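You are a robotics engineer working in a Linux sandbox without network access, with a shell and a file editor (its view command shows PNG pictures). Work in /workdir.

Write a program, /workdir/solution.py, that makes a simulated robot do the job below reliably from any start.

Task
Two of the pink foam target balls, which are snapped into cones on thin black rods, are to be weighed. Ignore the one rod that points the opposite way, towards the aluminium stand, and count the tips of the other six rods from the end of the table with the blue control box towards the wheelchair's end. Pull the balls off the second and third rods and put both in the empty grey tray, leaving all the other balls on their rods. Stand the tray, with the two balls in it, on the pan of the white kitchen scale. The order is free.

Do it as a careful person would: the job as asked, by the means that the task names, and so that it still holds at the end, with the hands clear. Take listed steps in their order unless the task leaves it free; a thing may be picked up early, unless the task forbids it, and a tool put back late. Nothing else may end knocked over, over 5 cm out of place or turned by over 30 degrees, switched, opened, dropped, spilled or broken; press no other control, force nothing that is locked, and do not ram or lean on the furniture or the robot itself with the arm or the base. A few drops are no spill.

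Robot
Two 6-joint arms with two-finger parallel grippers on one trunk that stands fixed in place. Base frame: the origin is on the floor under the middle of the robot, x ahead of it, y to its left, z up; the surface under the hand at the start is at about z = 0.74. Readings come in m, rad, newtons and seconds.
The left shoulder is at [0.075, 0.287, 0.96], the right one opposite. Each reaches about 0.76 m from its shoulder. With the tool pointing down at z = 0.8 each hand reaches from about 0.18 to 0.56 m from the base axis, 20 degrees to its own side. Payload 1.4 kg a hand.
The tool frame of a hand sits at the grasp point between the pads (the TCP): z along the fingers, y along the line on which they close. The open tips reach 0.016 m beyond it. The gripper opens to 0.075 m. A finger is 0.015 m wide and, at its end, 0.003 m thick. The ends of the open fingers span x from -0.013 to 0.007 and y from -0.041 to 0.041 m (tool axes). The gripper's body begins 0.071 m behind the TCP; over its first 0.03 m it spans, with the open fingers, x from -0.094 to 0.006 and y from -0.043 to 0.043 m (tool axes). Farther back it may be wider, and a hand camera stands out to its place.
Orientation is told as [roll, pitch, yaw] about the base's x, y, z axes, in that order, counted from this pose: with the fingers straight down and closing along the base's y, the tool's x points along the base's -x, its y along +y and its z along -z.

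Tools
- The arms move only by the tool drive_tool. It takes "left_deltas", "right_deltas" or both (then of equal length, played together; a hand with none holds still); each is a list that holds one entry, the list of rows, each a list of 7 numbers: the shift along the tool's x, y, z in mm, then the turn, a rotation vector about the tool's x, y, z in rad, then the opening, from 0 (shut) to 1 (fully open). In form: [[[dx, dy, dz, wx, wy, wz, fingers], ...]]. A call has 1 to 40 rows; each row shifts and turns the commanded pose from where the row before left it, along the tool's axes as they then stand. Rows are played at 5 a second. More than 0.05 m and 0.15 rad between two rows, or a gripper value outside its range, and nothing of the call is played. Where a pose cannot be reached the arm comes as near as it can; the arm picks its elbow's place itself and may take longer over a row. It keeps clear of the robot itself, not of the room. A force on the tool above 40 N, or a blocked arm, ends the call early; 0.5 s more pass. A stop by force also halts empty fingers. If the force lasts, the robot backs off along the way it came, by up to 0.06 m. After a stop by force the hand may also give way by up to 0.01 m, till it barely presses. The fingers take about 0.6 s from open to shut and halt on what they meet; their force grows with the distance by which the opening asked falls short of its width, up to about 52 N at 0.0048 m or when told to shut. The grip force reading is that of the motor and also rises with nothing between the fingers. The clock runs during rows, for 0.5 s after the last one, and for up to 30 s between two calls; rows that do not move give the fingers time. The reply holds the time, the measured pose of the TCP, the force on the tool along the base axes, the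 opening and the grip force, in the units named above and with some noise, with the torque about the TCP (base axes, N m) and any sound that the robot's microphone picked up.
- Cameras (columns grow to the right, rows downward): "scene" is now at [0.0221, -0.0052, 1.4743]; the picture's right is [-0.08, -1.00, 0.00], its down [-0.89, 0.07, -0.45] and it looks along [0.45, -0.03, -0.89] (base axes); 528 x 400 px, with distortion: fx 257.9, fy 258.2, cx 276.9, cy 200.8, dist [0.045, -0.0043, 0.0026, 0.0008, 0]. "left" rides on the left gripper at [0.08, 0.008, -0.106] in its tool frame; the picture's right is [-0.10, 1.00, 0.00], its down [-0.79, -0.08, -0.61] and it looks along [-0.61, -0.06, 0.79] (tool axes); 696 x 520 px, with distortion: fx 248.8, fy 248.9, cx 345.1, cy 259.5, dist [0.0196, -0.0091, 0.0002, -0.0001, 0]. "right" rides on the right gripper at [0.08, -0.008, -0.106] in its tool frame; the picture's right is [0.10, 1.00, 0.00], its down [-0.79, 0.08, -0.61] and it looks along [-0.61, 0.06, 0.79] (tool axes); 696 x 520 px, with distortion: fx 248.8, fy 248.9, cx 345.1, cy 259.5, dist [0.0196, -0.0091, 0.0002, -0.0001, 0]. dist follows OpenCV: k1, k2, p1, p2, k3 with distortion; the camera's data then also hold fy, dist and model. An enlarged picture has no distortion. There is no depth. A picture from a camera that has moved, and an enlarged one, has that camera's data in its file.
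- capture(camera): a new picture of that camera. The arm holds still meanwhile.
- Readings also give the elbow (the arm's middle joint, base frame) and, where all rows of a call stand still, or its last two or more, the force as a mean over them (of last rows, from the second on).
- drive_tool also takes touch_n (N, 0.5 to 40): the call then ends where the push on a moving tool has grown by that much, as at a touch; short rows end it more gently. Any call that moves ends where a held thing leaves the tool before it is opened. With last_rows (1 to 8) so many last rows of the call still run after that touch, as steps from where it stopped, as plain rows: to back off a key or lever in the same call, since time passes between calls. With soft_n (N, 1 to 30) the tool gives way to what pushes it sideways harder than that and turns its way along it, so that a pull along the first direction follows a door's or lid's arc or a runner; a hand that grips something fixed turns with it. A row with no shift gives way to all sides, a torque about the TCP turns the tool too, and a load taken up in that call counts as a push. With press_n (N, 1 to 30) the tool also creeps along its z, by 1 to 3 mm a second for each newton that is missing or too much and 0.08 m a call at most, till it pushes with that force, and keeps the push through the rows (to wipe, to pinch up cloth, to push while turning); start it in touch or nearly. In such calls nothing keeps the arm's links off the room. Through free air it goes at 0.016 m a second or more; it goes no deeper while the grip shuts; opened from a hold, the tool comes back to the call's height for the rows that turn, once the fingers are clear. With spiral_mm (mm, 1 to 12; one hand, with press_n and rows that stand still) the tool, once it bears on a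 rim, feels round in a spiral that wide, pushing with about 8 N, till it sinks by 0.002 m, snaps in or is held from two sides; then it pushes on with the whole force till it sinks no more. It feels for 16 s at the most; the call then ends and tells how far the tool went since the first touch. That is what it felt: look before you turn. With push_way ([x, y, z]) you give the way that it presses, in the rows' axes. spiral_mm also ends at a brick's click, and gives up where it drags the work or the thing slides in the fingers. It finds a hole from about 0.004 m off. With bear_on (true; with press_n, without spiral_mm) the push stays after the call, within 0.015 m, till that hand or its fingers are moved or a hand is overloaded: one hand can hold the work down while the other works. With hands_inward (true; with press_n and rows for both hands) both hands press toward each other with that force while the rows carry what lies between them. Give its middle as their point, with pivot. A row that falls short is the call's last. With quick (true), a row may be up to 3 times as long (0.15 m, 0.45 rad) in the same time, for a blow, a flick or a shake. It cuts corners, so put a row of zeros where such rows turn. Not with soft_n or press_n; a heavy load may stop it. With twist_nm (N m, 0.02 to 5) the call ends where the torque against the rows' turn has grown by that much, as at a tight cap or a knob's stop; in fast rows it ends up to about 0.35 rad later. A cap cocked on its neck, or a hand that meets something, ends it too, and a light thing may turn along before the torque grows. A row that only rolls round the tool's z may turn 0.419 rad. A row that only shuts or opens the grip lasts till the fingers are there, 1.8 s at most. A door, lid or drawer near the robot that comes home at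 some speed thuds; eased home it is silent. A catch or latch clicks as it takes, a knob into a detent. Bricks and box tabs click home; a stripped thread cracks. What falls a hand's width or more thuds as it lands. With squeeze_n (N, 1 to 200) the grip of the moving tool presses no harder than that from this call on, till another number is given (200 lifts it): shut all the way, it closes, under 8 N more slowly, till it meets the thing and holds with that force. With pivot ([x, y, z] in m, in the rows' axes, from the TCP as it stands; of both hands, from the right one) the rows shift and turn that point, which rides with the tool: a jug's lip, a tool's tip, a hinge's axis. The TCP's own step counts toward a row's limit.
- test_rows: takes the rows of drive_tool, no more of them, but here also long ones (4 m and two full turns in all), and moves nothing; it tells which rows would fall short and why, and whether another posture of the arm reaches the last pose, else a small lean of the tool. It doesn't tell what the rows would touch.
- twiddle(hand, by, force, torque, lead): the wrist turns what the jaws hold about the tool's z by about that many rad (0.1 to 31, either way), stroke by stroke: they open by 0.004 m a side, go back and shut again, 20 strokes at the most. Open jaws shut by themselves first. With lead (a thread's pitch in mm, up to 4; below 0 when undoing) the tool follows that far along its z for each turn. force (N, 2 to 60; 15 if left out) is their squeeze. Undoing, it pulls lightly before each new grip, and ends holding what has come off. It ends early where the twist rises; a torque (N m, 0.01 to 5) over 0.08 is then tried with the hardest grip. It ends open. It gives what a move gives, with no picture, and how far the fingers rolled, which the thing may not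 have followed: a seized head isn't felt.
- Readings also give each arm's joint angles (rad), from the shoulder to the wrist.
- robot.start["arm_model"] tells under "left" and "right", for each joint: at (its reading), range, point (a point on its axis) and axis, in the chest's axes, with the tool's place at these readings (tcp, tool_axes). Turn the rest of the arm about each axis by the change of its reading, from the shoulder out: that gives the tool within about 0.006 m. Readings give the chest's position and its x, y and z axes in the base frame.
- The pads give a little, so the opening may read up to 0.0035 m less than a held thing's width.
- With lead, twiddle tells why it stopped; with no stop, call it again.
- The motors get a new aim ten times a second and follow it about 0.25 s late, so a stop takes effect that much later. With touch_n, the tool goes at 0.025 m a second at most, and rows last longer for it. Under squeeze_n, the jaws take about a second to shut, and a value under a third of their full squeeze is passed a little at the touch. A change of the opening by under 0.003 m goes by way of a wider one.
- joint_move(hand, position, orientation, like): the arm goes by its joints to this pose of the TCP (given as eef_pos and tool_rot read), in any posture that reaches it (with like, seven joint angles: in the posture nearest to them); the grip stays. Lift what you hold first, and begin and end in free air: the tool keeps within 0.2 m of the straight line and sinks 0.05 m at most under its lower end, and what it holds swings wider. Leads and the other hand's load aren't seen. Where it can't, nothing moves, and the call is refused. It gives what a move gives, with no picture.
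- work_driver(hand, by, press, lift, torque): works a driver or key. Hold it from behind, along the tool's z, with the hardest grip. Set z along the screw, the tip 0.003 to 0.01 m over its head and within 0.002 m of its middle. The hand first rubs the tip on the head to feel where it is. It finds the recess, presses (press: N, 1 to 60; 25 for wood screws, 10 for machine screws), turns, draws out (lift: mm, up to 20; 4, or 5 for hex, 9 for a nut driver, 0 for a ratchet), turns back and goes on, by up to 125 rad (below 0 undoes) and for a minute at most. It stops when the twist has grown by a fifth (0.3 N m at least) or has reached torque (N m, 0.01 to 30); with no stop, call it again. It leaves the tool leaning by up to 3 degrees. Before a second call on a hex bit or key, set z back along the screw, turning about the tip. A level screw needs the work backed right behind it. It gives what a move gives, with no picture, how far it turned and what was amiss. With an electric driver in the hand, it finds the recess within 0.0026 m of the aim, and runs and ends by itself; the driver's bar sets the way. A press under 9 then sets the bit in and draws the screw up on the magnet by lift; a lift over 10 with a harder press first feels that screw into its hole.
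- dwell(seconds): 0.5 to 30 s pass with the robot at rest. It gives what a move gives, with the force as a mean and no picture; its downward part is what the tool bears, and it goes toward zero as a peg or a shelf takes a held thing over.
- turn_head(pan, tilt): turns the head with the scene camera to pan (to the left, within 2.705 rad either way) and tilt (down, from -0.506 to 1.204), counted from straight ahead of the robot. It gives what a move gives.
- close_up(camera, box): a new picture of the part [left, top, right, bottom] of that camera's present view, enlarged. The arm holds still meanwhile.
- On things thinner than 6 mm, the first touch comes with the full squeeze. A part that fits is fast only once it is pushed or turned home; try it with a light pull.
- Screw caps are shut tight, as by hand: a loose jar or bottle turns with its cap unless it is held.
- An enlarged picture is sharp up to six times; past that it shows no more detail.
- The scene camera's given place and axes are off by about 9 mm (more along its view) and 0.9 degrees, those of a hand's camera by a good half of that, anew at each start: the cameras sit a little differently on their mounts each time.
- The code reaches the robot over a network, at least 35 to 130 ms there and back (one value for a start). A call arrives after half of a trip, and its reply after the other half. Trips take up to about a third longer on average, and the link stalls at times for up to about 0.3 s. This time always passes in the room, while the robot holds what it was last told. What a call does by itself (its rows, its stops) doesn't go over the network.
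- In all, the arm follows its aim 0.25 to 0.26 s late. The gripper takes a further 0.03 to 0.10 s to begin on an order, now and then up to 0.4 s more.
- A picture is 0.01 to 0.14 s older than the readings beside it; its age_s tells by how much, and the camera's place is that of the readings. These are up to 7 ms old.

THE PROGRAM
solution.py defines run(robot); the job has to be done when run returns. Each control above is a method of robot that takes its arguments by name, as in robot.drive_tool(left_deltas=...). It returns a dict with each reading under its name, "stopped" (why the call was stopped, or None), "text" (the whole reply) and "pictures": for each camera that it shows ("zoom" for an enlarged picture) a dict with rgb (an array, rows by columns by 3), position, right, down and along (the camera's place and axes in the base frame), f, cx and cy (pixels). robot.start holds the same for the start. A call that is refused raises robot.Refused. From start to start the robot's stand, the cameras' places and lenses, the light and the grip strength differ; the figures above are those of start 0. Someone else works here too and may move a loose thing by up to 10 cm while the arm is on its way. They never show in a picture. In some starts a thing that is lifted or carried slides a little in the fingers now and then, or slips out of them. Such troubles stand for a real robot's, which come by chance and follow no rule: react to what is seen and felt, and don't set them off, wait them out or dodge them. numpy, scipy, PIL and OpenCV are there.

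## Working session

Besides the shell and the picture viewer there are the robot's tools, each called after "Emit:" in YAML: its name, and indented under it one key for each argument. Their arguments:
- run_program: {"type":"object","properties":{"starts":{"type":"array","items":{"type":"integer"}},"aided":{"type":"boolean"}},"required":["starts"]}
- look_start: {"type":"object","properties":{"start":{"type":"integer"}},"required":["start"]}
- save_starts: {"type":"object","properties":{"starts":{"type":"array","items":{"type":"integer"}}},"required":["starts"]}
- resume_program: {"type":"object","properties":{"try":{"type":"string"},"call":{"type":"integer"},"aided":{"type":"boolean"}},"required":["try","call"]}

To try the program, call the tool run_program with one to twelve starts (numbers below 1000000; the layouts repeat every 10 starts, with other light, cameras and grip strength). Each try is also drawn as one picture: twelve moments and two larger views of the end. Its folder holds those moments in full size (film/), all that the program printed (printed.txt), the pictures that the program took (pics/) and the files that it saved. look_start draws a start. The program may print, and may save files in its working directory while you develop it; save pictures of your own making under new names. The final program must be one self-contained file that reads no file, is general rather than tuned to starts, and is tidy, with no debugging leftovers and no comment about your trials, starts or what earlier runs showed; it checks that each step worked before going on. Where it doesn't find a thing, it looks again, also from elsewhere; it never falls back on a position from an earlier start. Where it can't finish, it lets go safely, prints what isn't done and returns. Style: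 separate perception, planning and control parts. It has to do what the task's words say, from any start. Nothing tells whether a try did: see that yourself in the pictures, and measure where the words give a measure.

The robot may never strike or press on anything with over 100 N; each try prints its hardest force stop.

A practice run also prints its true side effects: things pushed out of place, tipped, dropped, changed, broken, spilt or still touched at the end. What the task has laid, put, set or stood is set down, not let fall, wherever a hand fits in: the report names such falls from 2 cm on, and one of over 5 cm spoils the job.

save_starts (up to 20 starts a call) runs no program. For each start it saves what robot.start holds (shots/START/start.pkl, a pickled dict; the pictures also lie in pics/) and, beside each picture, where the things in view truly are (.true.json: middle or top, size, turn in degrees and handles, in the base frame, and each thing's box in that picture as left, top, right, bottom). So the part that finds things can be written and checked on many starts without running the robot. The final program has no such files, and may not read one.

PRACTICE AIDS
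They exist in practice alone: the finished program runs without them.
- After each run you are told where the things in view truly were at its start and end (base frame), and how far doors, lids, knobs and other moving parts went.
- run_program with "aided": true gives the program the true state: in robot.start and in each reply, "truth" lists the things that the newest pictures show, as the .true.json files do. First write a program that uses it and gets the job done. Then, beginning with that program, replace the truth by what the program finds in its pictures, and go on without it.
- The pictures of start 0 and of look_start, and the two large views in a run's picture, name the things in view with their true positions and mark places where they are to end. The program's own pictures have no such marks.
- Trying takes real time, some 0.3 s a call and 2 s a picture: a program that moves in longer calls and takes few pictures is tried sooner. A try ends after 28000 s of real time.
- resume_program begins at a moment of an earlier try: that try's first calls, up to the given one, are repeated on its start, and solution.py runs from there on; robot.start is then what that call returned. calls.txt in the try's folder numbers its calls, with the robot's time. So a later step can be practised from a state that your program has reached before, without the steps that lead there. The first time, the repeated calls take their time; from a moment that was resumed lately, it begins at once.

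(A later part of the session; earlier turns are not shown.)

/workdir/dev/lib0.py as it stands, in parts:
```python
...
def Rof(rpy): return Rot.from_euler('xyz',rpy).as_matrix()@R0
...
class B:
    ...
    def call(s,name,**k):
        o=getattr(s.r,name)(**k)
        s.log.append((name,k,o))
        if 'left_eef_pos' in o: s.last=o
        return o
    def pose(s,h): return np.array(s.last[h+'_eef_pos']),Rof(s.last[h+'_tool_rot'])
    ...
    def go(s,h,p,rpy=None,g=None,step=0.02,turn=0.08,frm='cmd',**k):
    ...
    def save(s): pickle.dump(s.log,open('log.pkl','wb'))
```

Emit:
run_program:
  starts: [0]
  aided: true

```text
start 0: the program ran to its end; ended at 20 s after 19 calls; force stops 0; side effects: none; picture: runs/003_start0/film.png
truly, at the start (base frame, m): fifth target rod middle [0.617, -0.127, 0.774], turned to 0.0 degrees (shut 0.0, open 8.0); second target rod middle [0.602, 0.054, 0.774], turned to 0.0 degrees (shut 0.0, open 8.0); ball tray middle [0.3, -0.13, 0.757], turned 0.0 degrees; kitchen scale pan top [0.298, 0.17, 0.758], turned -90.0 degrees; kitchen scale tare button middle [0.194, 0.115, 0.759], slid to -0.0 (shut 0.0, open 0.002); kitchen scale middle [0.28, 0.17, 0.749], turned -90.0 degrees; foam ball middle [0.558, -0.142, 0.773], turned -75.0 degrees; foam ball middle [0.515, -0.338, 0.77], turned -53.0 degrees; foam ball middle [0.526, 0.049, 0.772], turned -87.0 degrees; fourth target rod middle [0.597, -0.277, 0.772], turned to 0.0 degrees (shut 0.0, open 8.0); foam ball middle [0.52, -0.427, 0.783], turned -57.0 degrees; sixth target rod middle [0.597, -0.377, 0.783], turned to 0.0 degrees (shut 0.0, open 8.0)
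truly, at the end (base frame, m): fifth target rod middle [0.617, -0.127, 0.774], turned to 0.0 degrees (shut 0.0, open 8.0); second target rod middle [0.602, 0.054, 0.774], turned to 0.0 degrees (shut 0.0, open 8.0); ball tray middle [0.3, -0.13, 0.757], turned 0.0 degrees; kitchen scale pan top [0.298, 0.17, 0.758], turned -90.0 degrees; foam ball middle [0.526, 0.049, 0.772], turned -87.0 degrees; foam ball middle [0.558, -0.142, 0.773], turned -75.0 degrees; foam ball middle [0.515, -0.338, 0.77], turned -53.0 degrees; kitchen scale middle [0.28, 0.17, 0.749], turned -90.0 degrees; foam ball middle [0.691, 0.163, 0.772], turned -83.0 degrees; foam ball middle [0.52, -0.427, 0.783], turned -57.0 degrees; kitchen scale tare button middle [0.194, 0.115, 0.759], slid to -0.0 (shut 0.0, open 0.002); fourth target rod middle [0.597, -0.277, 0.772], turned to 0.0 degrees (shut 0.0, open 8.0); first target rod middle [0.751, 0.17, 0.774], turned to -0.0 degrees (shut 0.0, open 8.0); sixth target rod middle [0.597, -0.377, 0.783], turned to 0.0 degrees (shut 0.0, open 8.0); fifth servo bracket middle [0.785, -0.084, 0.779], turned to -1.4 degrees (shut -1.0, open 90.0); second servo bracket middle [0.853, 0.068, 0.779], turned to -1.2 degrees (shut -1.0, open 90.0)
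truly, parts that move: fifth target rod turns from 0 (shut) to 8 (open) degrees: 0 at the start, 0 to 0 on the way, 0 at the end; second target rod turns from 0 (shut) to 8 (open) degrees: 0 at the start, 0 to 0 on the way, 0 at the end; kitchen scale tare button slides from 0 (shut) to 2 (open) mm: -0 at the start, -0 to -0 on the way, -0 at the end; fourth target rod turns from 0 (shut) to 8 (open) degrees: 0 at the start, 0 to 0 on the way, 0 at the end; sixth target rod turns from 0 (shut) to 8 (open) degrees: 0 at the start, 0 to 0 on the way, 0 at the end; first target rod turns from 0 (shut) to 8 (open) degrees: -0 at the start, -0 to -0 on the way, -0 at the end; fifth servo bracket turns from -1 (shut) to 90 (open) degrees: -1.4 at the start, -1.4 to -1.4 on the way, -1.4 at the end; second servo bracket turns from -1 (shut) to 90 (open) degrees: -1.2 at the start, -1.2 to -1.2 on the way, -1.2 at the end
nt: [0.08, 0.03, 0.11]
left_width: 0.075
left_grip_force: 0.1
left_joint angles: [-0.466, -0.04, 0.0, 1.792, 1.395, 1.576, -0.466]
left_elbow: [0.069, 0.3041, 1.224]
right_eef_pos: [0.3026, -0.139, 0.9598]
right_tool_rot: [0.009, 0.0, 0.002]
right_ft_force: [-0.1, 0.1, 0.4]
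right_moment: [0.0, 0.01, -0.03]
right_width: 0.075
right_grip_force: 0.0
right_joint angles: [0.51, 0.213, 0.0, 1.669, 1.255, 1.564, 0.508]
right_elbow: [0.1258, -0.263, 1.2181]
left joints allow a turn about the tool's z of: [1.571, -2.793]
chest position: [0.0, -0.0002, 0.9601]
chest axes: [[1.0, 0.0, 0.0], [0.0, 1.0, 0.0], [0.0, 0.0, 1.0]]
head pan, tilt: [-0.075, 1.107]
t=7.5 right pos [ 0.249  -0.4187  0.9995] err [-1.   1.3 -0.5] rot [-0.002, -0.002, -0.004] F [-3.0, 3.1, -2.4] w 0.075 0.0 stop None []
time: 8.7
left_eef_pos: [0.2479, 0.4182, 0.9985]
left_tool_rot: [0.001, 0.005, 0.002]
left_ft_force: [-2.1, -2.3, -1.9]
left_moment: [0.0, 0.07, 0.04]
left_width: 0.075
left_grip_force: 0.1
left_joint angles: [-0.469, -0.04, 0.0, 1.791, 1.395, 1.576, -0.468]
left_elbow: [0.069, 0.3041, 1.224]
right_eef_pos: [0.2491, -0.4188, 0.9995]
right_tool_rot: [-0.002, -0.004, -0.004]
right_ft_force: [-1.6, 2.6, -2.3]
right_moment: [-0.03, -0.04, -0.02]
right_width: 0.075
right_grip_force: 0.1
right_joint angles: [-0.471, -0.042, 0.0, 1.789, 1.391, 1.573, -0.468]
right_elbow: [0.068, -0.304, 1.2241]
chest position: [0.0, -0.0002, 0.9601]
chest axes: [[1.0, 0.0, 0.0], [0.0, 1.0, 0.0], [0.0, 0.0, 1.0]]
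head pan, tilt: [0.002, 0.948]
taken
2.42 times; it has an f, cx and cy of its own
{'position': array([0.0343, 0.0001, 1.4861]), 'right': array([ 0.0017, -1.    ,  0.    ]), 'down': array([-0.8124, -0.0014, -0.5831]), 'along': array([ 0.5831,  0.001 , -0.8124]), 'f': 624.3, 'cx': 256.9, 'cy': 337.9, 'age_s': 0.022, 'rgb': (399, 528, 3)}
t=13.7 left pos [0.3951 0.0531 0.9211] err [-4.9  3.1  1.1] rot [0.004, -0.515, -0.009] F [-4.8, 5.0, -1.1] w 0.075 0.0 stop None []
t=15.3 left pos [0.4665 0.0498 0.8629] err [-3.5  0.8  2.9] rot [0.005, -0.522, -0.004] F [-4.9, 3.7, -1.0] w 0.075 0.0 stop None []
t=17.4 right pos [ 0.3006 -0.3529  0.9024] err [ 0.6 -2.9  2.4] rot [-0.002, -0.012, 0.002] F [-0.2, -1.3, 1.6] w 0.075 0.2 stop None []
t=19.2 right pos [ 0.301  -0.2513  0.8427] err [ 1.  -1.3  2.7] rot [0.005, -0.012, 0.002] F [0.9, -0.9, 2.0] w 0.075 0.0 stop None []
t=20.4 right pos [ 0.3002 -0.2502  0.8415] err [ 0.2 -0.2  1.5] rot [0.004, -0.007, 0.002] F [-1.2, -1.5, 0.8] w 0.0 35.9 stop None []
```

```bash
cd /workdir && ls -R runs/003_start0; head -30 runs/003_start0/printed.txt; cat runs/003_start0/calls.txt | cut -c1-200
```

```text
runs/003_start0:
calls.txt
film
film.png
log.pkl
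pics
printed.txt
solution.py

runs/003_start0/film:
00_0s.png
01_8s.png
02_8s.png
03_9s.png
04_9s.png
05_15s.png
06_15s.png
07_15s.png
08_15s.png
09_20s.png
10_20s.png
11_20s.png

runs/003_start0/pics:
000_left.json
000_left.png
000_right.json
000_right.png
000_scene.json
000_scene.png
005_scene.json
005_scene.png
006_zoom.json
006_zoom.png
007_zoom.json
007_zoom.png
008_zoom.json
008_zoom.png
010_left.json
010_left.png
013_left.json
013_left.png
014_zoom.json
014_zoom.png
015_scene.json
015_scene.png
017_right.json
017_right.png
019_right.json
019_right.png
021_right.json
021_right.png
['Refused', 'start']
t=4.0 left pos [0.248  0.4177 0.9985] err [-2.  -2.3 -1.5] rot [0.002, 0.007, 0.0] F [-1.8, -4.1, -3.2] w 0.075 0.1 stop None []
time: 4.0
left_eef_pos: [0.248, 0.4177, 0.9985]
left_tool_rot: [0.002, 0.007, 0.0]
left_ft_force: [-1.8, -4.1, -3.2]
left_moment: [0.08, 0.03, 0.11]
left_width: 0.075
left_grip_force: 0.1
left_joint angles: [-0.466, -0.04, 0.0, 1.792, 1.395, 1.576, -0.466]
left_elbow: [0.069, 0.3041, 1.224]
right_eef_pos: [0.3026, -0.139, 0.9598]
right_tool_rot: [0.009, 0.0, 0.002]
right_ft_force: [-0.1, 0.1, 0.4]
right_moment: [0.0, 0.01, -0.03]
right_width: 0.075
right_grip_force: 0.0
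right_joint angles: [0.51, 0.213, 0.0, 1.669, 1.255, 1.564, 0.508]
right_elbow: [0.1258, -0.263, 1.2181]
left joints allow a turn about the tool's z of: [1.571, -2.793]
chest position: [0.0, -0.0002, 0.9601]
chest axes: [[1.0, 0.0, 0.0], [0.0, 1.0, 0.0], [0.0, 0.0, 1.0]]
head pan, tilt: [-0.075, 1.107]
t=7.5 right pos [ 0.249  -0.4187  0.9995] err [-1.   1.3 -0.5] rot [-0.002, -0.002, -0.004] F [-3.0, 3.1, -2.4] w 0.075 0.0 stop None []
time: 8.7
left_eef_pos: [0.2479, 0.4182, 0.9985]
left_tool_rot: [0.001, 0.005, 0.002]
left_ft_force: [-2.1, -2.3, -1.9]
left_moment: [0.0, 0.07, 0.04]
left_width: 0.075
1 4.0 s drive_tool
2 7.5 s drive_tool
3 8.7 s turn_head
4 8.7 s capture
5 8.8 s close_up
6 8.8 s close_up
7 8.9 s close_up
8 13.7 s drive_tool
9 13.7 s capture
10 15.3 s drive_tool
11 15.3 s capture
12 15.4 s close_up
13 15.4 s capture
14 17.4 s drive_tool
15 17.4 s capture
16 19.2 s drive_tool
17 19.2 s capture
18 20.4 s drive_tool
19 20.4 s capture
```

View /workdir/runs/003_start0/film.png

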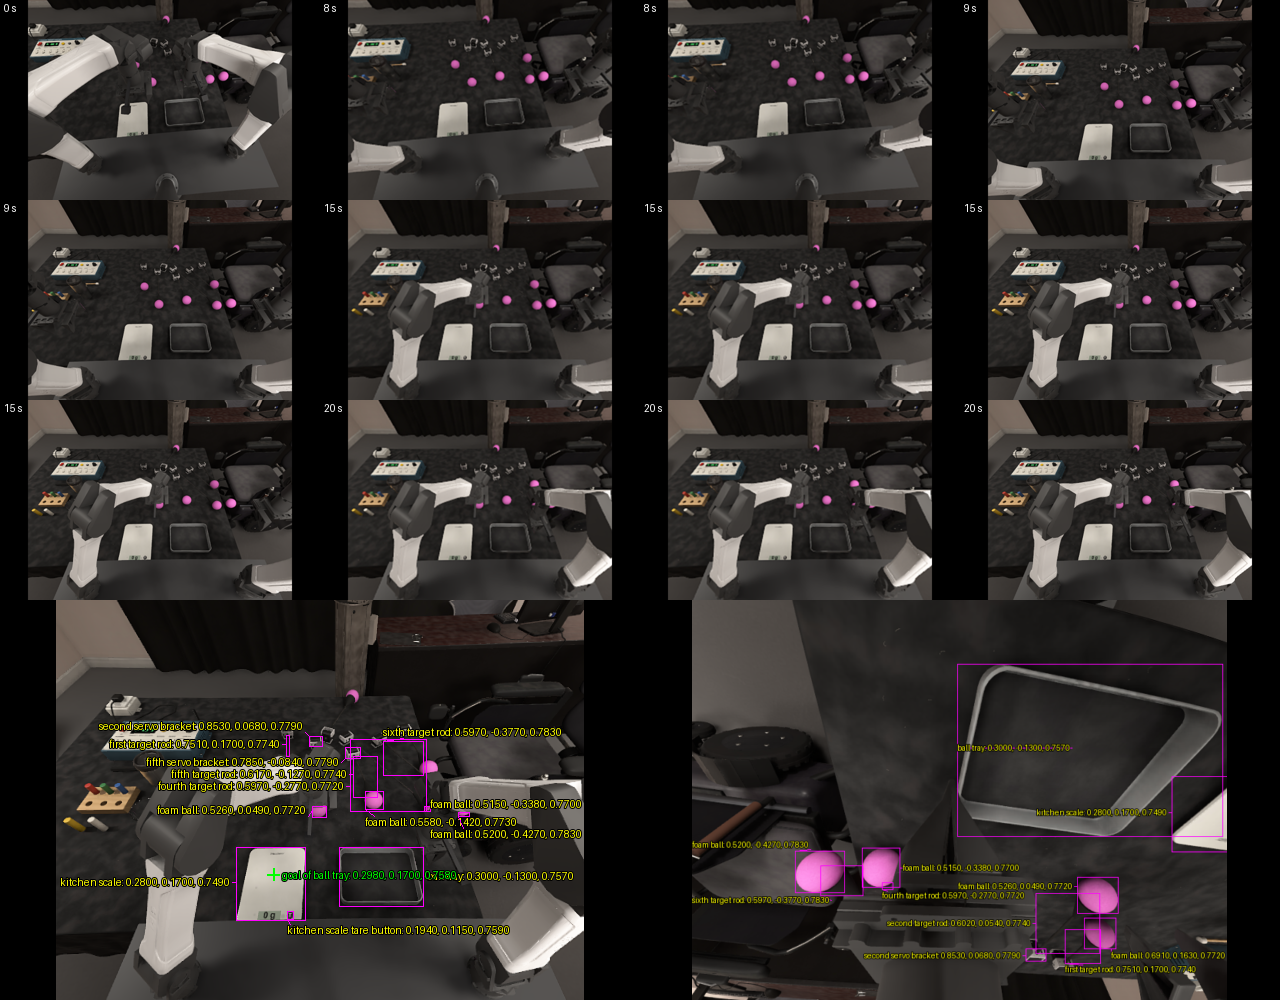

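```bash
cd /workdir && cat > dev/mont.py <<'EOF'
import sys,cv2,numpy as np
# usage: mont.py out cols scale gamma files...
out,cols,sc,g=sys.argv[1],int(sys.argv[2]),float(sys.argv[3]),float(sys.argv[4])
ims=[]
for f in sys.argv[5:]:
    im=cv2.imread(f); im=(255*(im/255.)**g).astype(np.uint8)
    im=cv2.resize(im,None,fx=sc,fy=sc,interpolation=cv2.INTER_CUBIC if sc>1 else cv2.INTER_AREA)
    cv2.putText(im,'/'.join(f.split('/')[-3:]).replace('pics/','')[:-4],(3,14),0,0.45,(0,255,255),1)
    ims.append(im)
H=max(i.shape[0] for i in ims);W=max(i.shape[1] for i in ims)
rows=(len(ims)+cols-1)//cols
M=np.zeros((rows*H,cols*W,3),np.uint8)
for k,im in enumerate(ims): M[k//cols*H:k//cols*H+im.shape[0],k%cols*W:k%cols*W+im.shape[1]]=im
cv2.imwrite(out,M)
EOF
P=runs/003_start0/pics; python3 dev/mont.py view/a.png 2 1.5 0.55 $P/005_scene.png $P/006_zoom.png $P/007_zoom.png $P/008_zoom.png;  python3 dev/mont.py view/b.png 2 1 0.55 $P/010_left.png $P/013_left.png $P/014_zoom.png $P/017_right.png $P/019_right.png $P/021_right.png
```

```text
(no output)
```

View /workdir/view/a.png

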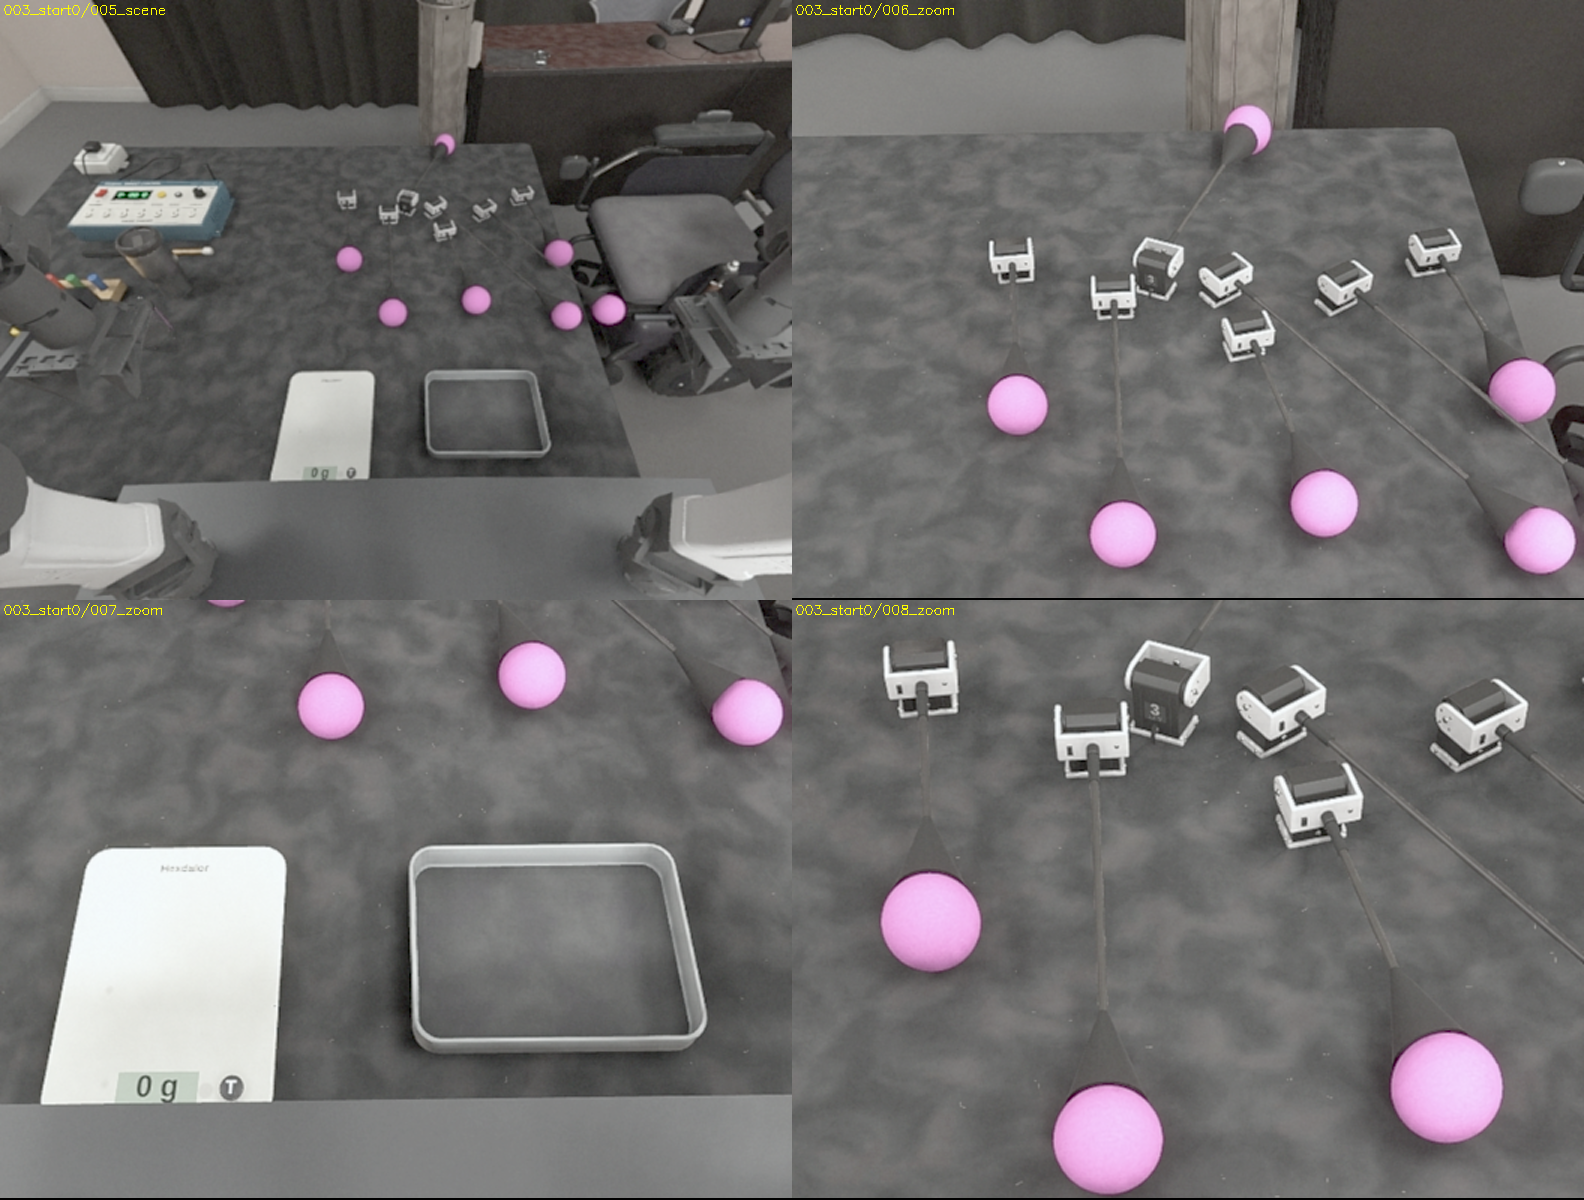

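View /workdir/view/b.png

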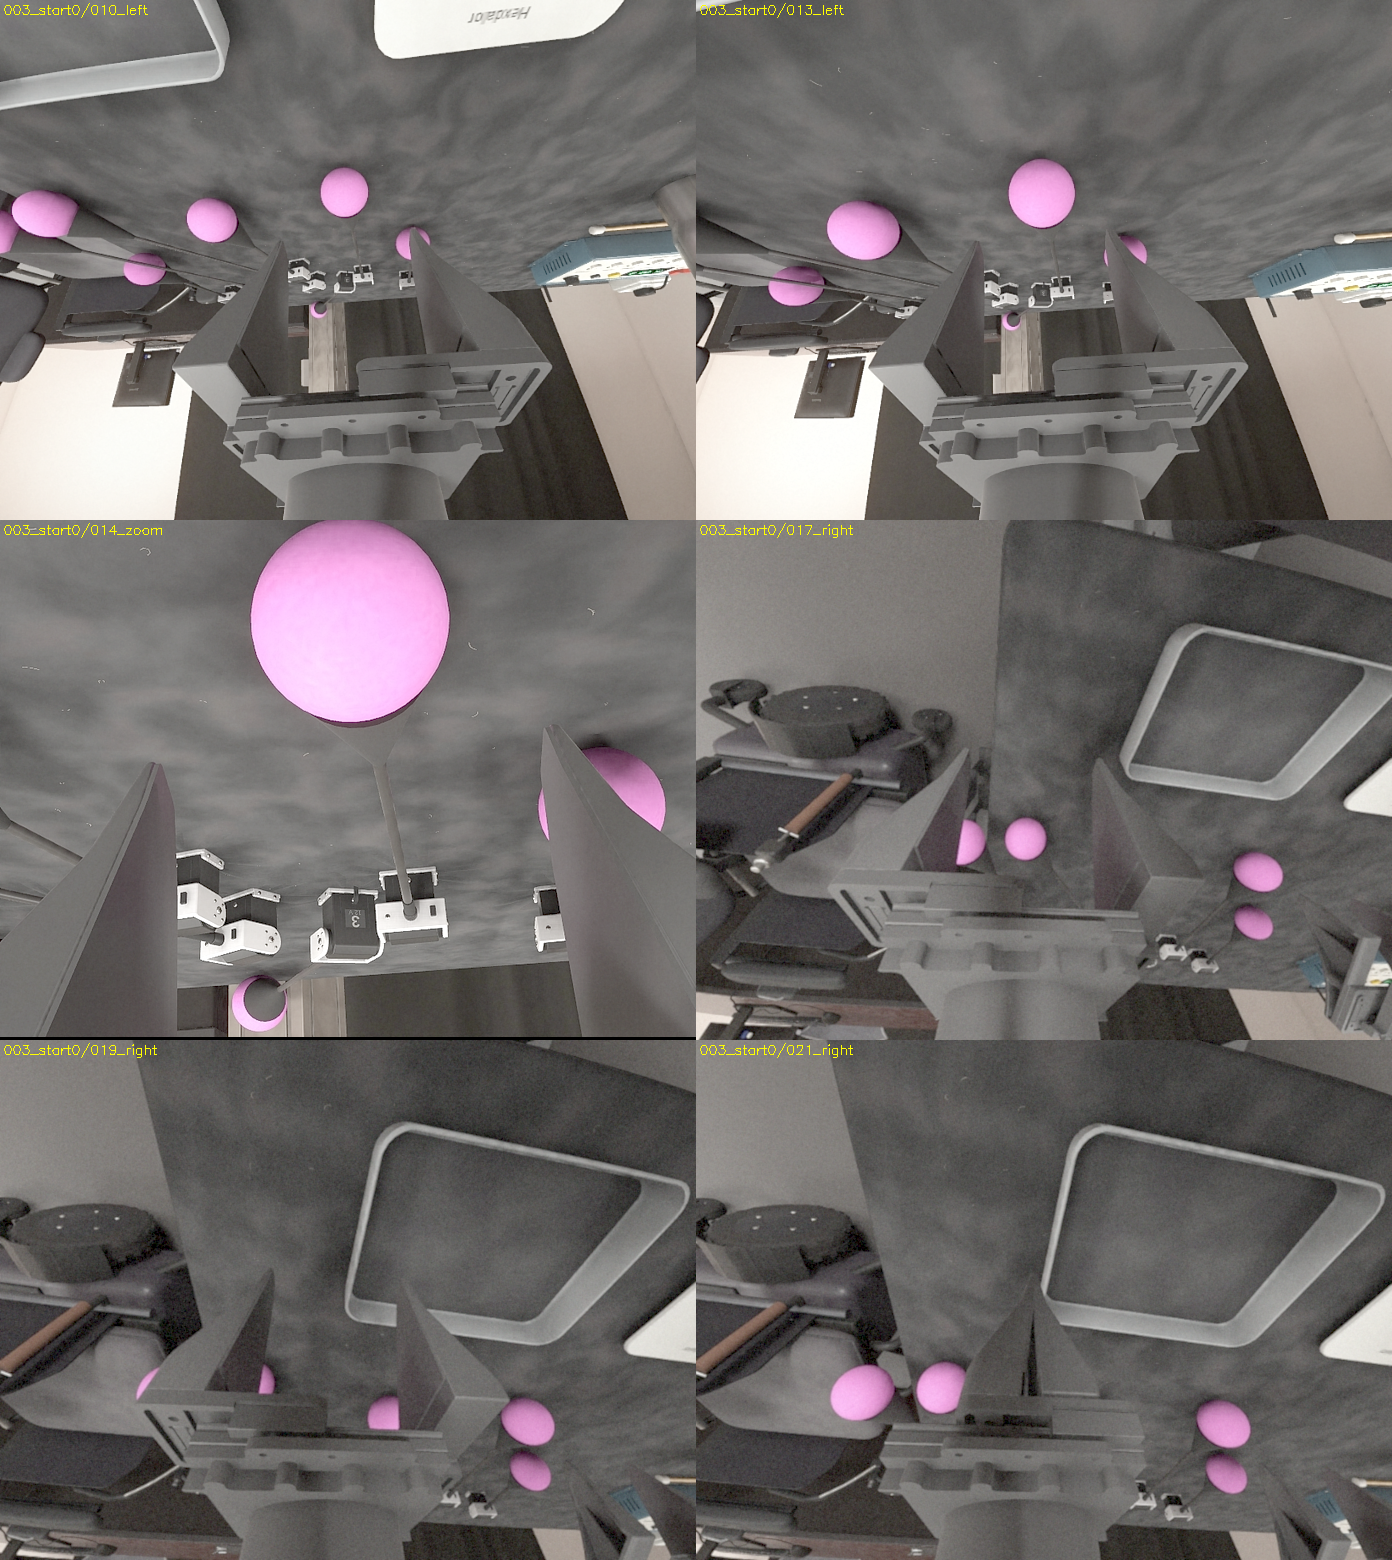

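```bash
cd /workdir && python3 dev/mont.py view/a.png 4 0.6 0.55 $(for s in 1 2 3 4 5 6 7 8 9 10 11 12; do echo shots/$s/pics/000_left.png; done); python3 - <<'EOF'
import pickle,numpy as np,sys
sys.path.insert(0,'dev')
from lib0 import *
for s in range(20):
    d=pickle.load(open(f'shots/{s}/start.pkl','rb'))
    for h in ['left','right']:
        p=d['pictures'][h]; R=Rof(d[h+'_tool_rot']); t=np.array(d[h+'_eef_pos'])
        print(s,h,R.T@(p['position']-t),R.T@p['along'],R.T@p['right'],p['f'],p['cx'],p['cy'],p['rgb'].shape,p['dist'][:2],p['model'])
    p=d['pictures']['scene'];print('    ',p['rgb'].shape,p['f'],p['dist'],p['model'])
EOF
```

```text
0 left [ 0.0803  0.0068 -0.1062] [-0.6092 -0.0584  0.7909] [-0.0958  0.9954 -0.0003] 248.8 345.1 259.5 (520, 696, 3) [ 0.0196 -0.0091] radial
0 right [ 0.0794 -0.0078 -0.1059] [-0.6103  0.0595  0.79  ] [0.0983 0.9952 0.001 ] 248.8 345.1 259.5 (520, 696, 3) [ 0.0196 -0.0091] radial
     (400, 528, 3) 257.9 [ 0.045  -0.0043  0.0026  0.0008  0.    ] radial
1 left [ 0.0781  0.0082 -0.1061] [-0.609  -0.0598  0.791 ] [-0.0989  0.9951 -0.0009] 248.8 345.1 259.5 (520, 696, 3) [ 0.0196 -0.0091] radial
1 right [ 0.0797 -0.0077 -0.1056] [-0.6095  0.0599  0.7905] [ 0.0966  0.9954 -0.0011] 248.8 345.1 259.5 (520, 696, 3) [ 0.0196 -0.0091] radial
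     (400, 528, 3) 201.1 [ 0.045  -0.0043  0.0026  0.0008  0.    ] radial
2 left [ 0.0811  0.0079 -0.1064] [-0.6095 -0.0585  0.7907] [-0.0977  0.9952 -0.0017] 248.8 345.1 259.5 (520, 696, 3) [ 0.0196 -0.0091] radial
2 right [ 0.0795 -0.0081 -0.1061] [-0.608   0.0601  0.7917] [ 0.0965  0.9953 -0.0014] 248.8 345.1 259.5 (520, 696, 3) [ 0.0196 -0.0091] radial
     (400, 528, 3) 201.9 [ 0.045  -0.0043  0.0026  0.0008  0.    ] radial
3 left [ 0.0807  0.0082 -0.1064] [-0.6095 -0.059   0.7906] [-0.0968  0.9953 -0.0003] 248.8 345.1 259.5 (520, 696, 3) [ 0.0196 -0.0091] radial
3 right [ 0.0794 -0.0076 -0.1057] [-0.6088  0.0588  0.7912] [0.0972 0.9953 0.0007] 248.8 345.1 259.5 (520, 696, 3) [ 0.0196 -0.0091] radial
     (400, 528, 3) 218.3 [ 0.045  -0.0043  0.0026  0.0008  0.    ] radial
4 left [ 0.0797  0.0087 -0.1062] [-0.6089 -0.0607  0.791 ] [-0.0985  0.9952  0.0006] 248.8 345.1 259.5 (520, 696, 3) [ 0.0196 -0.0091] radial
4 right [ 0.0796 -0.0078 -0.1061] [-0.609   0.0584  0.7911] [0.0957 0.9954 0.0001] 248.8 345.1 259.5 (520, 696, 3) [ 0.0196 -0.0091] radial
     (400, 528, 3) 196.0 [ 0.045  -0.0043  0.0026  0.0008  0.    ] radial
5 left [ 0.0786  0.0079 -0.1065] [-0.6082 -0.0594  0.7915] [-0.0992  0.9951 -0.0014] 248.8 345.1 259.5 (520, 696, 3) [ 0.0196 -0.0091] radial
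5 right [ 0.0799 -0.0076 -0.1058] [-0.6095  0.0601  0.7904] [ 0.0974  0.9952 -0.0006] 248.8 345.1 259.5 (520, 696, 3) [ 0.0196 -0.0091] radial
     (400, 528, 3) 218.1 [ 0.045  -0.0043  0.0026  0.0008  0.    ] radial
6 left [ 0.0791  0.009  -0.1064] [-0.6099 -0.0592  0.7902] [-0.0977  0.9952 -0.0009] 248.8 345.1 259.5 (520, 696, 3) [ 0.0196 -0.0091] radial
6 right [ 0.0798 -0.0079 -0.1055] [-0.6098  0.0613  0.7902] [ 0.0991  0.995  -0.0006] 248.8 345.1 259.5 (520, 696, 3) [ 0.0196 -0.0091] radial
     (400, 528, 3) 215.2 [ 0.045  -0.0043  0.0026  0.0008  0.    ] radial
7 left [ 0.0808  0.0076 -0.1065] [-0.6094 -0.0588  0.7908] [-0.0982  0.9952 -0.0017] 248.8 345.1 259.5 (520, 696, 3) [ 0.0196 -0.0091] radial
7 right [ 0.0795 -0.0081 -0.1056] [-0.6092  0.0616  0.7906] [ 0.0989  0.9951 -0.0013] 248.8 345.1 259.5 (520, 696, 3) [ 0.0196 -0.0091] radial
     (400, 528, 3) 227.2 [ 0.045  -0.0043  0.0026  0.0008  0.    ] radial
8 left [ 0.08    0.0078 -0.1061] [-0.6076 -0.0603  0.792 ] [-0.0989  0.9951 -0.0001] 248.8 345.1 259.5 (520, 696, 3) [ 0.0196 -0.0091] radial
8 right [ 0.0796 -0.0081 -0.1058] [-0.6088  0.0591  0.7911] [0.0971 0.9952 0.0004] 248.8 345.1 259.5 (520, 696, 3) [ 0.0196 -0.0091] radial
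     (400, 528, 3) 252.4 [ 0.045  -0.0043  0.0026  0.0008  0.    ] radial
9 left [ 0.0793  0.009  -0.1063] [-0.61   -0.0588  0.7903] [-0.0964  0.9953 -0.0003] 248.8 345.1 259.5 (520, 696, 3) [ 0.0196 -0.0091] radial
9 right [ 0.0798 -0.0079 -0.1055] [-0.6089  0.0608  0.7909] [ 0.0978  0.9952 -0.0012] 248.8 345.1 259.5 (520, 696, 3) [ 0.0196 -0.0091] radial
     (400, 528, 3) 273.2 [ 0.045  -0.0043  0.0026  0.0008  0.    ] radial
10 left [ 0.0783  0.0074 -0.1064] [-0.6097 -0.058   0.7905] [-0.0953  0.9955 -0.0005] 248.8 345.1 259.5 (520, 696, 3) [ 0.0196 -0.0091] radial
10 right [ 0.0794 -0.0073 -0.1057] [-0.6095  0.0592  0.7906] [0.098  0.9951 0.0011] 248.8 345.1 259.5 (520, 696, 3) [ 0.0196 -0.0091] radial
     (400, 528, 3) 217.3 [ 0.045  -0.0043  0.0026  0.0008  0.    ] radial
11 left [ 0.0787  0.0081 -0.1068] [-0.6082 -0.0601  0.7915] [-0.0985  0.9951 -0.0002] 248.8 345.1 259.5 (520, 696, 3) [ 0.0196 -0.0091] radial
11 right [ 0.0798 -0.0076 -0.1062] [-0.6086  0.0592  0.7912] [0.0971 0.9954 0.0001] 248.8 345.1 259.5 (520, 696, 3) [ 0.0196 -0.0091] radial
     (400, 528, 3) 244.7 [ 0.045  -0.0043  0.0026  0.0008  0.    ] radial
12 left [ 0.0787  0.0089 -0.1062] [-0.6102 -0.0604  0.7898] [-0.0976  0.9952  0.0005] 248.8 345.1 259.5 (520, 696, 3) [ 0.0196 -0.0091] radial
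12 right [ 0.0797 -0.0076 -0.1058] [-0.6109  0.0589  0.7895] [0.0968 0.9953 0.0006] 248.8 345.1 259.5 (520, 696, 3) [ 0.0196 -0.0091] radial
     (400, 528, 3) 224.0 [ 0.045  -0.0043  0.0026  0.0008  0.    ] radial
13 left [ 0.0785  0.0089 -0.1064] [-0.6078 -0.0595  0.7919] [-0.0964  0.9953  0.0008] 248.8 345.1 259.5 (520, 696, 3) [ 0.0196 -0.0091] radial
13 right [ 0.08   -0.0076 -0.1057] [-0.6085  0.0606  0.7912] [ 0.0985  0.9952 -0.0005] 248.8 345.1 259.5 (520, 696, 3) [ 0.0196 -0.0091] radial
     (400, 528, 3) 249.5 [ 0.045  -0.0043  0.0026  0.0008  0.    ] radial
14 left [ 0.0788  0.0079 -0.1059] [-0.608  -0.0583  0.7918] [-0.0977  0.9952 -0.0018] 248.8 345.1 259.5 (520, 696, 3) [ 0.0196 -0.0091] radial
14 right [ 0.0796 -0.0075 -0.1059] [-0.6075  0.059   0.7921] [ 0.0957  0.9954 -0.0008] 248.8 345.1 259.5 (520, 696, 3) [ 0.0196 -0.0091] radial
     (400, 528, 3) 227.0 [ 0.045  -0.0043  0.0026  0.0008  0.    ] radial
15 left [ 0.0785  0.0072 -0.1063] [-0.6091 -0.0599  0.791 ] [-0.0979  0.9952  0.0001] 248.8 345.1 259.5 (520, 696, 3) [ 0.0196 -0.0091] radial
15 right [ 0.0793 -0.0075 -0.1055] [-0.6081  0.0613  0.7914] [ 0.0984  0.9952 -0.0014] 248.8 345.1 259.5 (520, 696, 3) [ 0.0196 -0.0091] radial
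     (400, 528, 3) 200.3 [ 0.045  -0.0043  0.0026  0.0008  0.    ] radial
16 left [ 0.0803  0.007  -0.1066] [-0.6102 -0.0587  0.7902] [-0.0969  0.9953 -0.0008] 248.8 345.1 259.5 (520, 696, 3) [ 0.0196 -0.0091] radial
16 right [ 0.0792 -0.008  -0.106 ] [-0.6093  0.0603  0.7907] [ 0.0967  0.9953 -0.0013] 248.8 345.1 259.5 (520, 696, 3) [ 0.0196 -0.0091] radial
     (400, 528, 3) 222.2 [ 0.045  -0.0043  0.0026  0.0008  0.    ] radial
17 left [ 0.0795  0.0086 -0.1064] [-0.6073 -0.0584  0.7923] [-0.0967  0.9953 -0.0007] 248.8 345.1 259.5 (520, 696, 3) [ 0.0196 -0.0091] radial
17 right [ 0.0796 -0.0081 -0.1059] [-0.6076  0.0605  0.792 ] [ 0.0977  0.9952 -0.001 ] 248.8 345.1 259.5 (520, 696, 3) [ 0.0196 -0.0091] radial
     (400, 528, 3) 273.6 [ 0.045  -0.0043  0.0026  0.0008  0.    ] radial
18 left [ 0.0783  0.0071 -0.1062] [-0.6101 -0.0585  0.7902] [-0.0955  0.9954 -0.0001] 248.8 345.1 259.5 (520, 696, 3) [ 0.0196 -0.0091] radial
18 right [ 0.0792 -0.0076 -0.1057] [-0.6085  0.061   0.7911] [ 0.0987  0.9951 -0.0009] 248.8 345.1 259.5 (520, 696, 3) [ 0.0196 -0.0091] radial
     (400, 528, 3) 222.6 [ 0.045  -0.0043  0.0026  0.0008  0.    ] radial
19 left [ 0.0795  0.0068 -0.1064] [-0.6096 -0.0583  0.7905] [-0.0962  0.9954 -0.0006] 248.8 345.1 259.5 (520, 696, 3) [ 0.0196 -0.0091] radial
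19 right [ 0.0792 -0.0073 -0.1058] [-0.6083  0.0598  0.7915] [0.0988 0.9951 0.0009] 248.8 345.1 259.5 (520, 696, 3) [ 0.0196 -0.0091] radial
     (400, 528, 3) 213.1 [ 0.045  -0.0043  0.0026  0.0008  0.    ] radial
```

View /workdir/view/a.png

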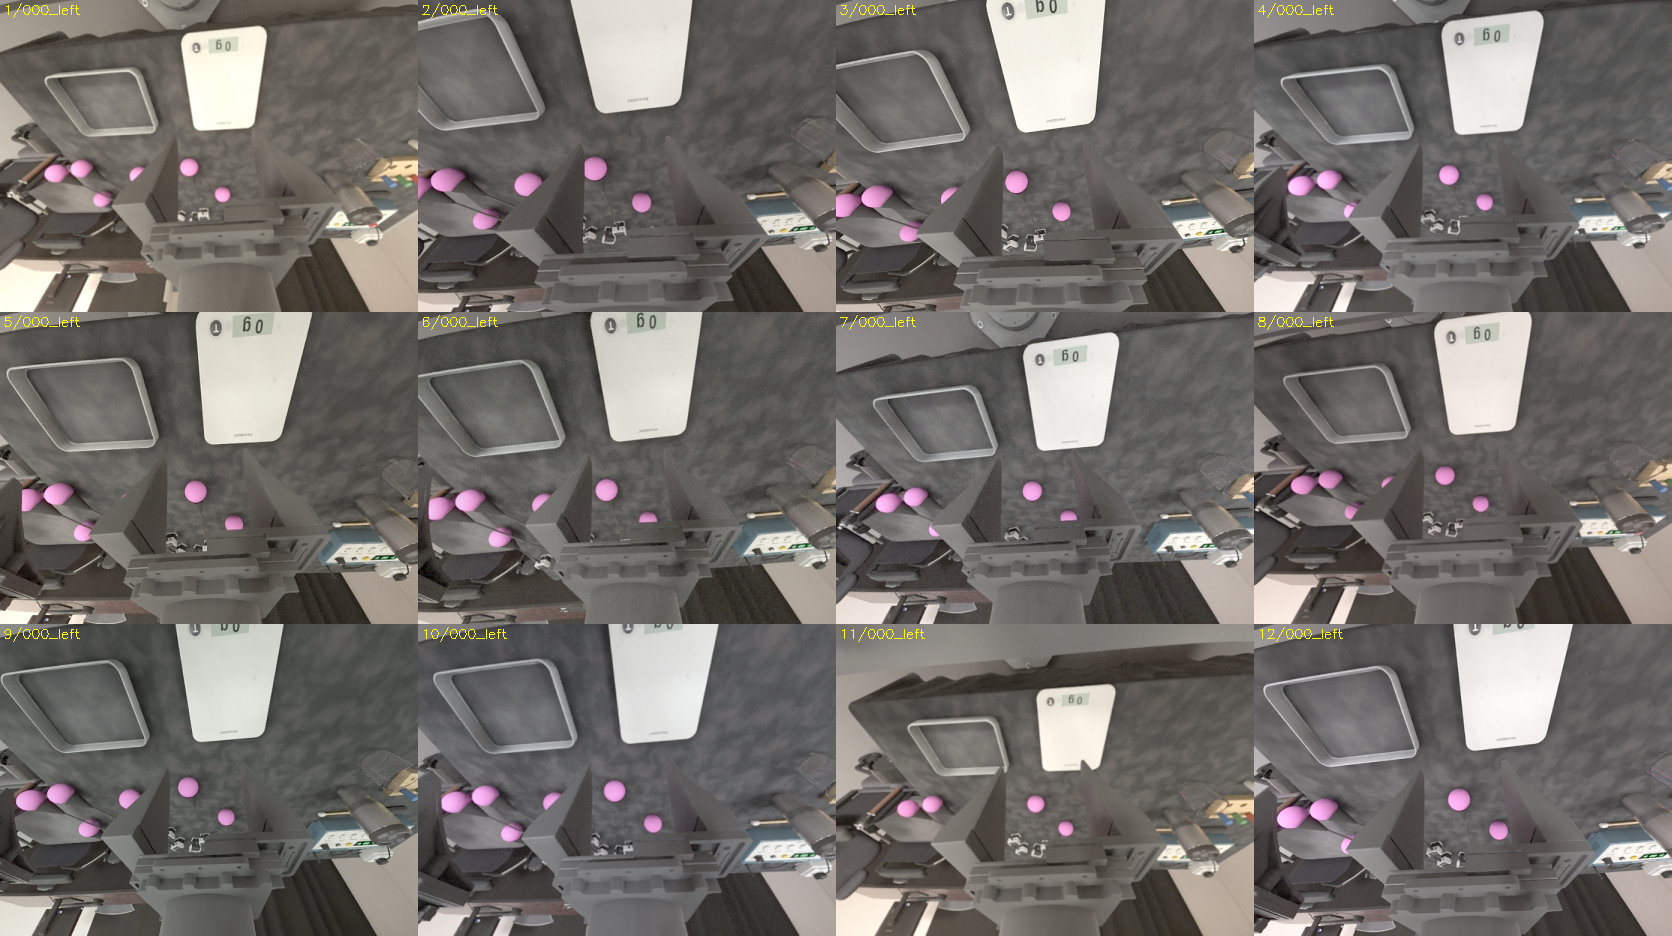

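```bash
cd /workdir && cat >> dev/lib0.py <<'EOF'
def truth(o,name): return [t for t in o['truth'] if t['name']==name] if isinstance(o['truth'],list) else [t for t in o['truth']['things'] if t['name']==name]
def proj(p,X):
    d=np.asarray(X)-p['position']; c=np.array([d@p['right'],d@p['down'],d@p['along']])
    return np.array([p['cx']+p['f']*c[0]/c[2],p['cy']+p['f']*c[1]/c[2]])
def box(u,z,W=696,H=520):
    w,h=W/z,H/z
    l=int(np.clip(u[0]-w/2,0,W-w)); t=int(np.clip(u[1]-h/2,0,H-h))
    return [l,t,int(l+w),int(t+h)]
EOF
cat dev/lib0.py > solution.py && cat >> solution.py <<'EOF'
def run(robot):
    b=B(robot)
    tray=np.array(truth(robot.start,'ball tray')[0]['centre'])
    off=tray-[0.3,-0.13,0.757]
    print('off',off)
    b.go('left',[0.25,0.42,1.0],[0,0,0],step=0.035)
    b.go('right',[0.25,-0.42,1.0],[0,0,0],step=0.035)
    b.call('turn_head',pan=0,tilt=0.95)
    o=b.call('capture',camera='scene'); p=o['pictures']['scene']
    b.call('close_up',camera='scene',box=box(proj(p,off+[0.68,-0.03,0.77]),3,528,400))
    b.call('close_up',camera='scene',box=box(proj(p,off+[0.30,0.0,0.77]),2,528,400))
    for h,ball,yaw,park in (('left',off+[0.526,0.049,0.772],0.05,[0.25,0.42,1.0]),('right',off+[0.558,-0.142,0.773],0.25,[0.25,-0.42,1.0])):
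        rpy=[0,-0.55,yaw]; R=Rof(rpy); sg=1 if h=='left' else -1
        cam=np.array([0.08,0.008*sg,-0.106])
        b.go(h,ball-R@[-0.03,0,0.15],rpy,step=0.035); b.call('capture',camera=h)
        for s in(-1,1):
            tip=np.array([-0.003,s*0.039,0.016]); d=(tip-cam)/np.linalg.norm(tip-cam)
            b.go(h,ball-R@(tip+d*0.075),rpy)
            o=b.call('capture',camera=h); p=o['pictures'][h]
            t,Rm=b.pose(h)
            b.call('close_up',camera=h,box=box(proj(p,t+Rm@tip),5))
        b.go(h,ball-R@[0,0,0.06],rpy); b.call('capture',camera=h)
        b.go(h,[0.27,0.05*sg,0.93],[0,0,0],step=0.035); b.call('capture',camera=h)
        if h=='left':
            b.go(h,off+[0.3,-0.02,0.83],[0,0,0]); b.call('capture',camera=h)
            b.go(h,off+[0.27,0.17,0.82],[0,0,0]); b.call('capture',camera=h)
            b.go(h,off+[0.3,0.28,0.83],[0,0,0]); b.call('capture',camera=h)
        else:
            b.go(h,off+[0.3,-0.24,0.83],[0,0,0]); b.call('capture',camera=h)
        b.go(h,park,[0,0,0],step=0.035)
    b.save()
EOF
```

```text
(no output)
```

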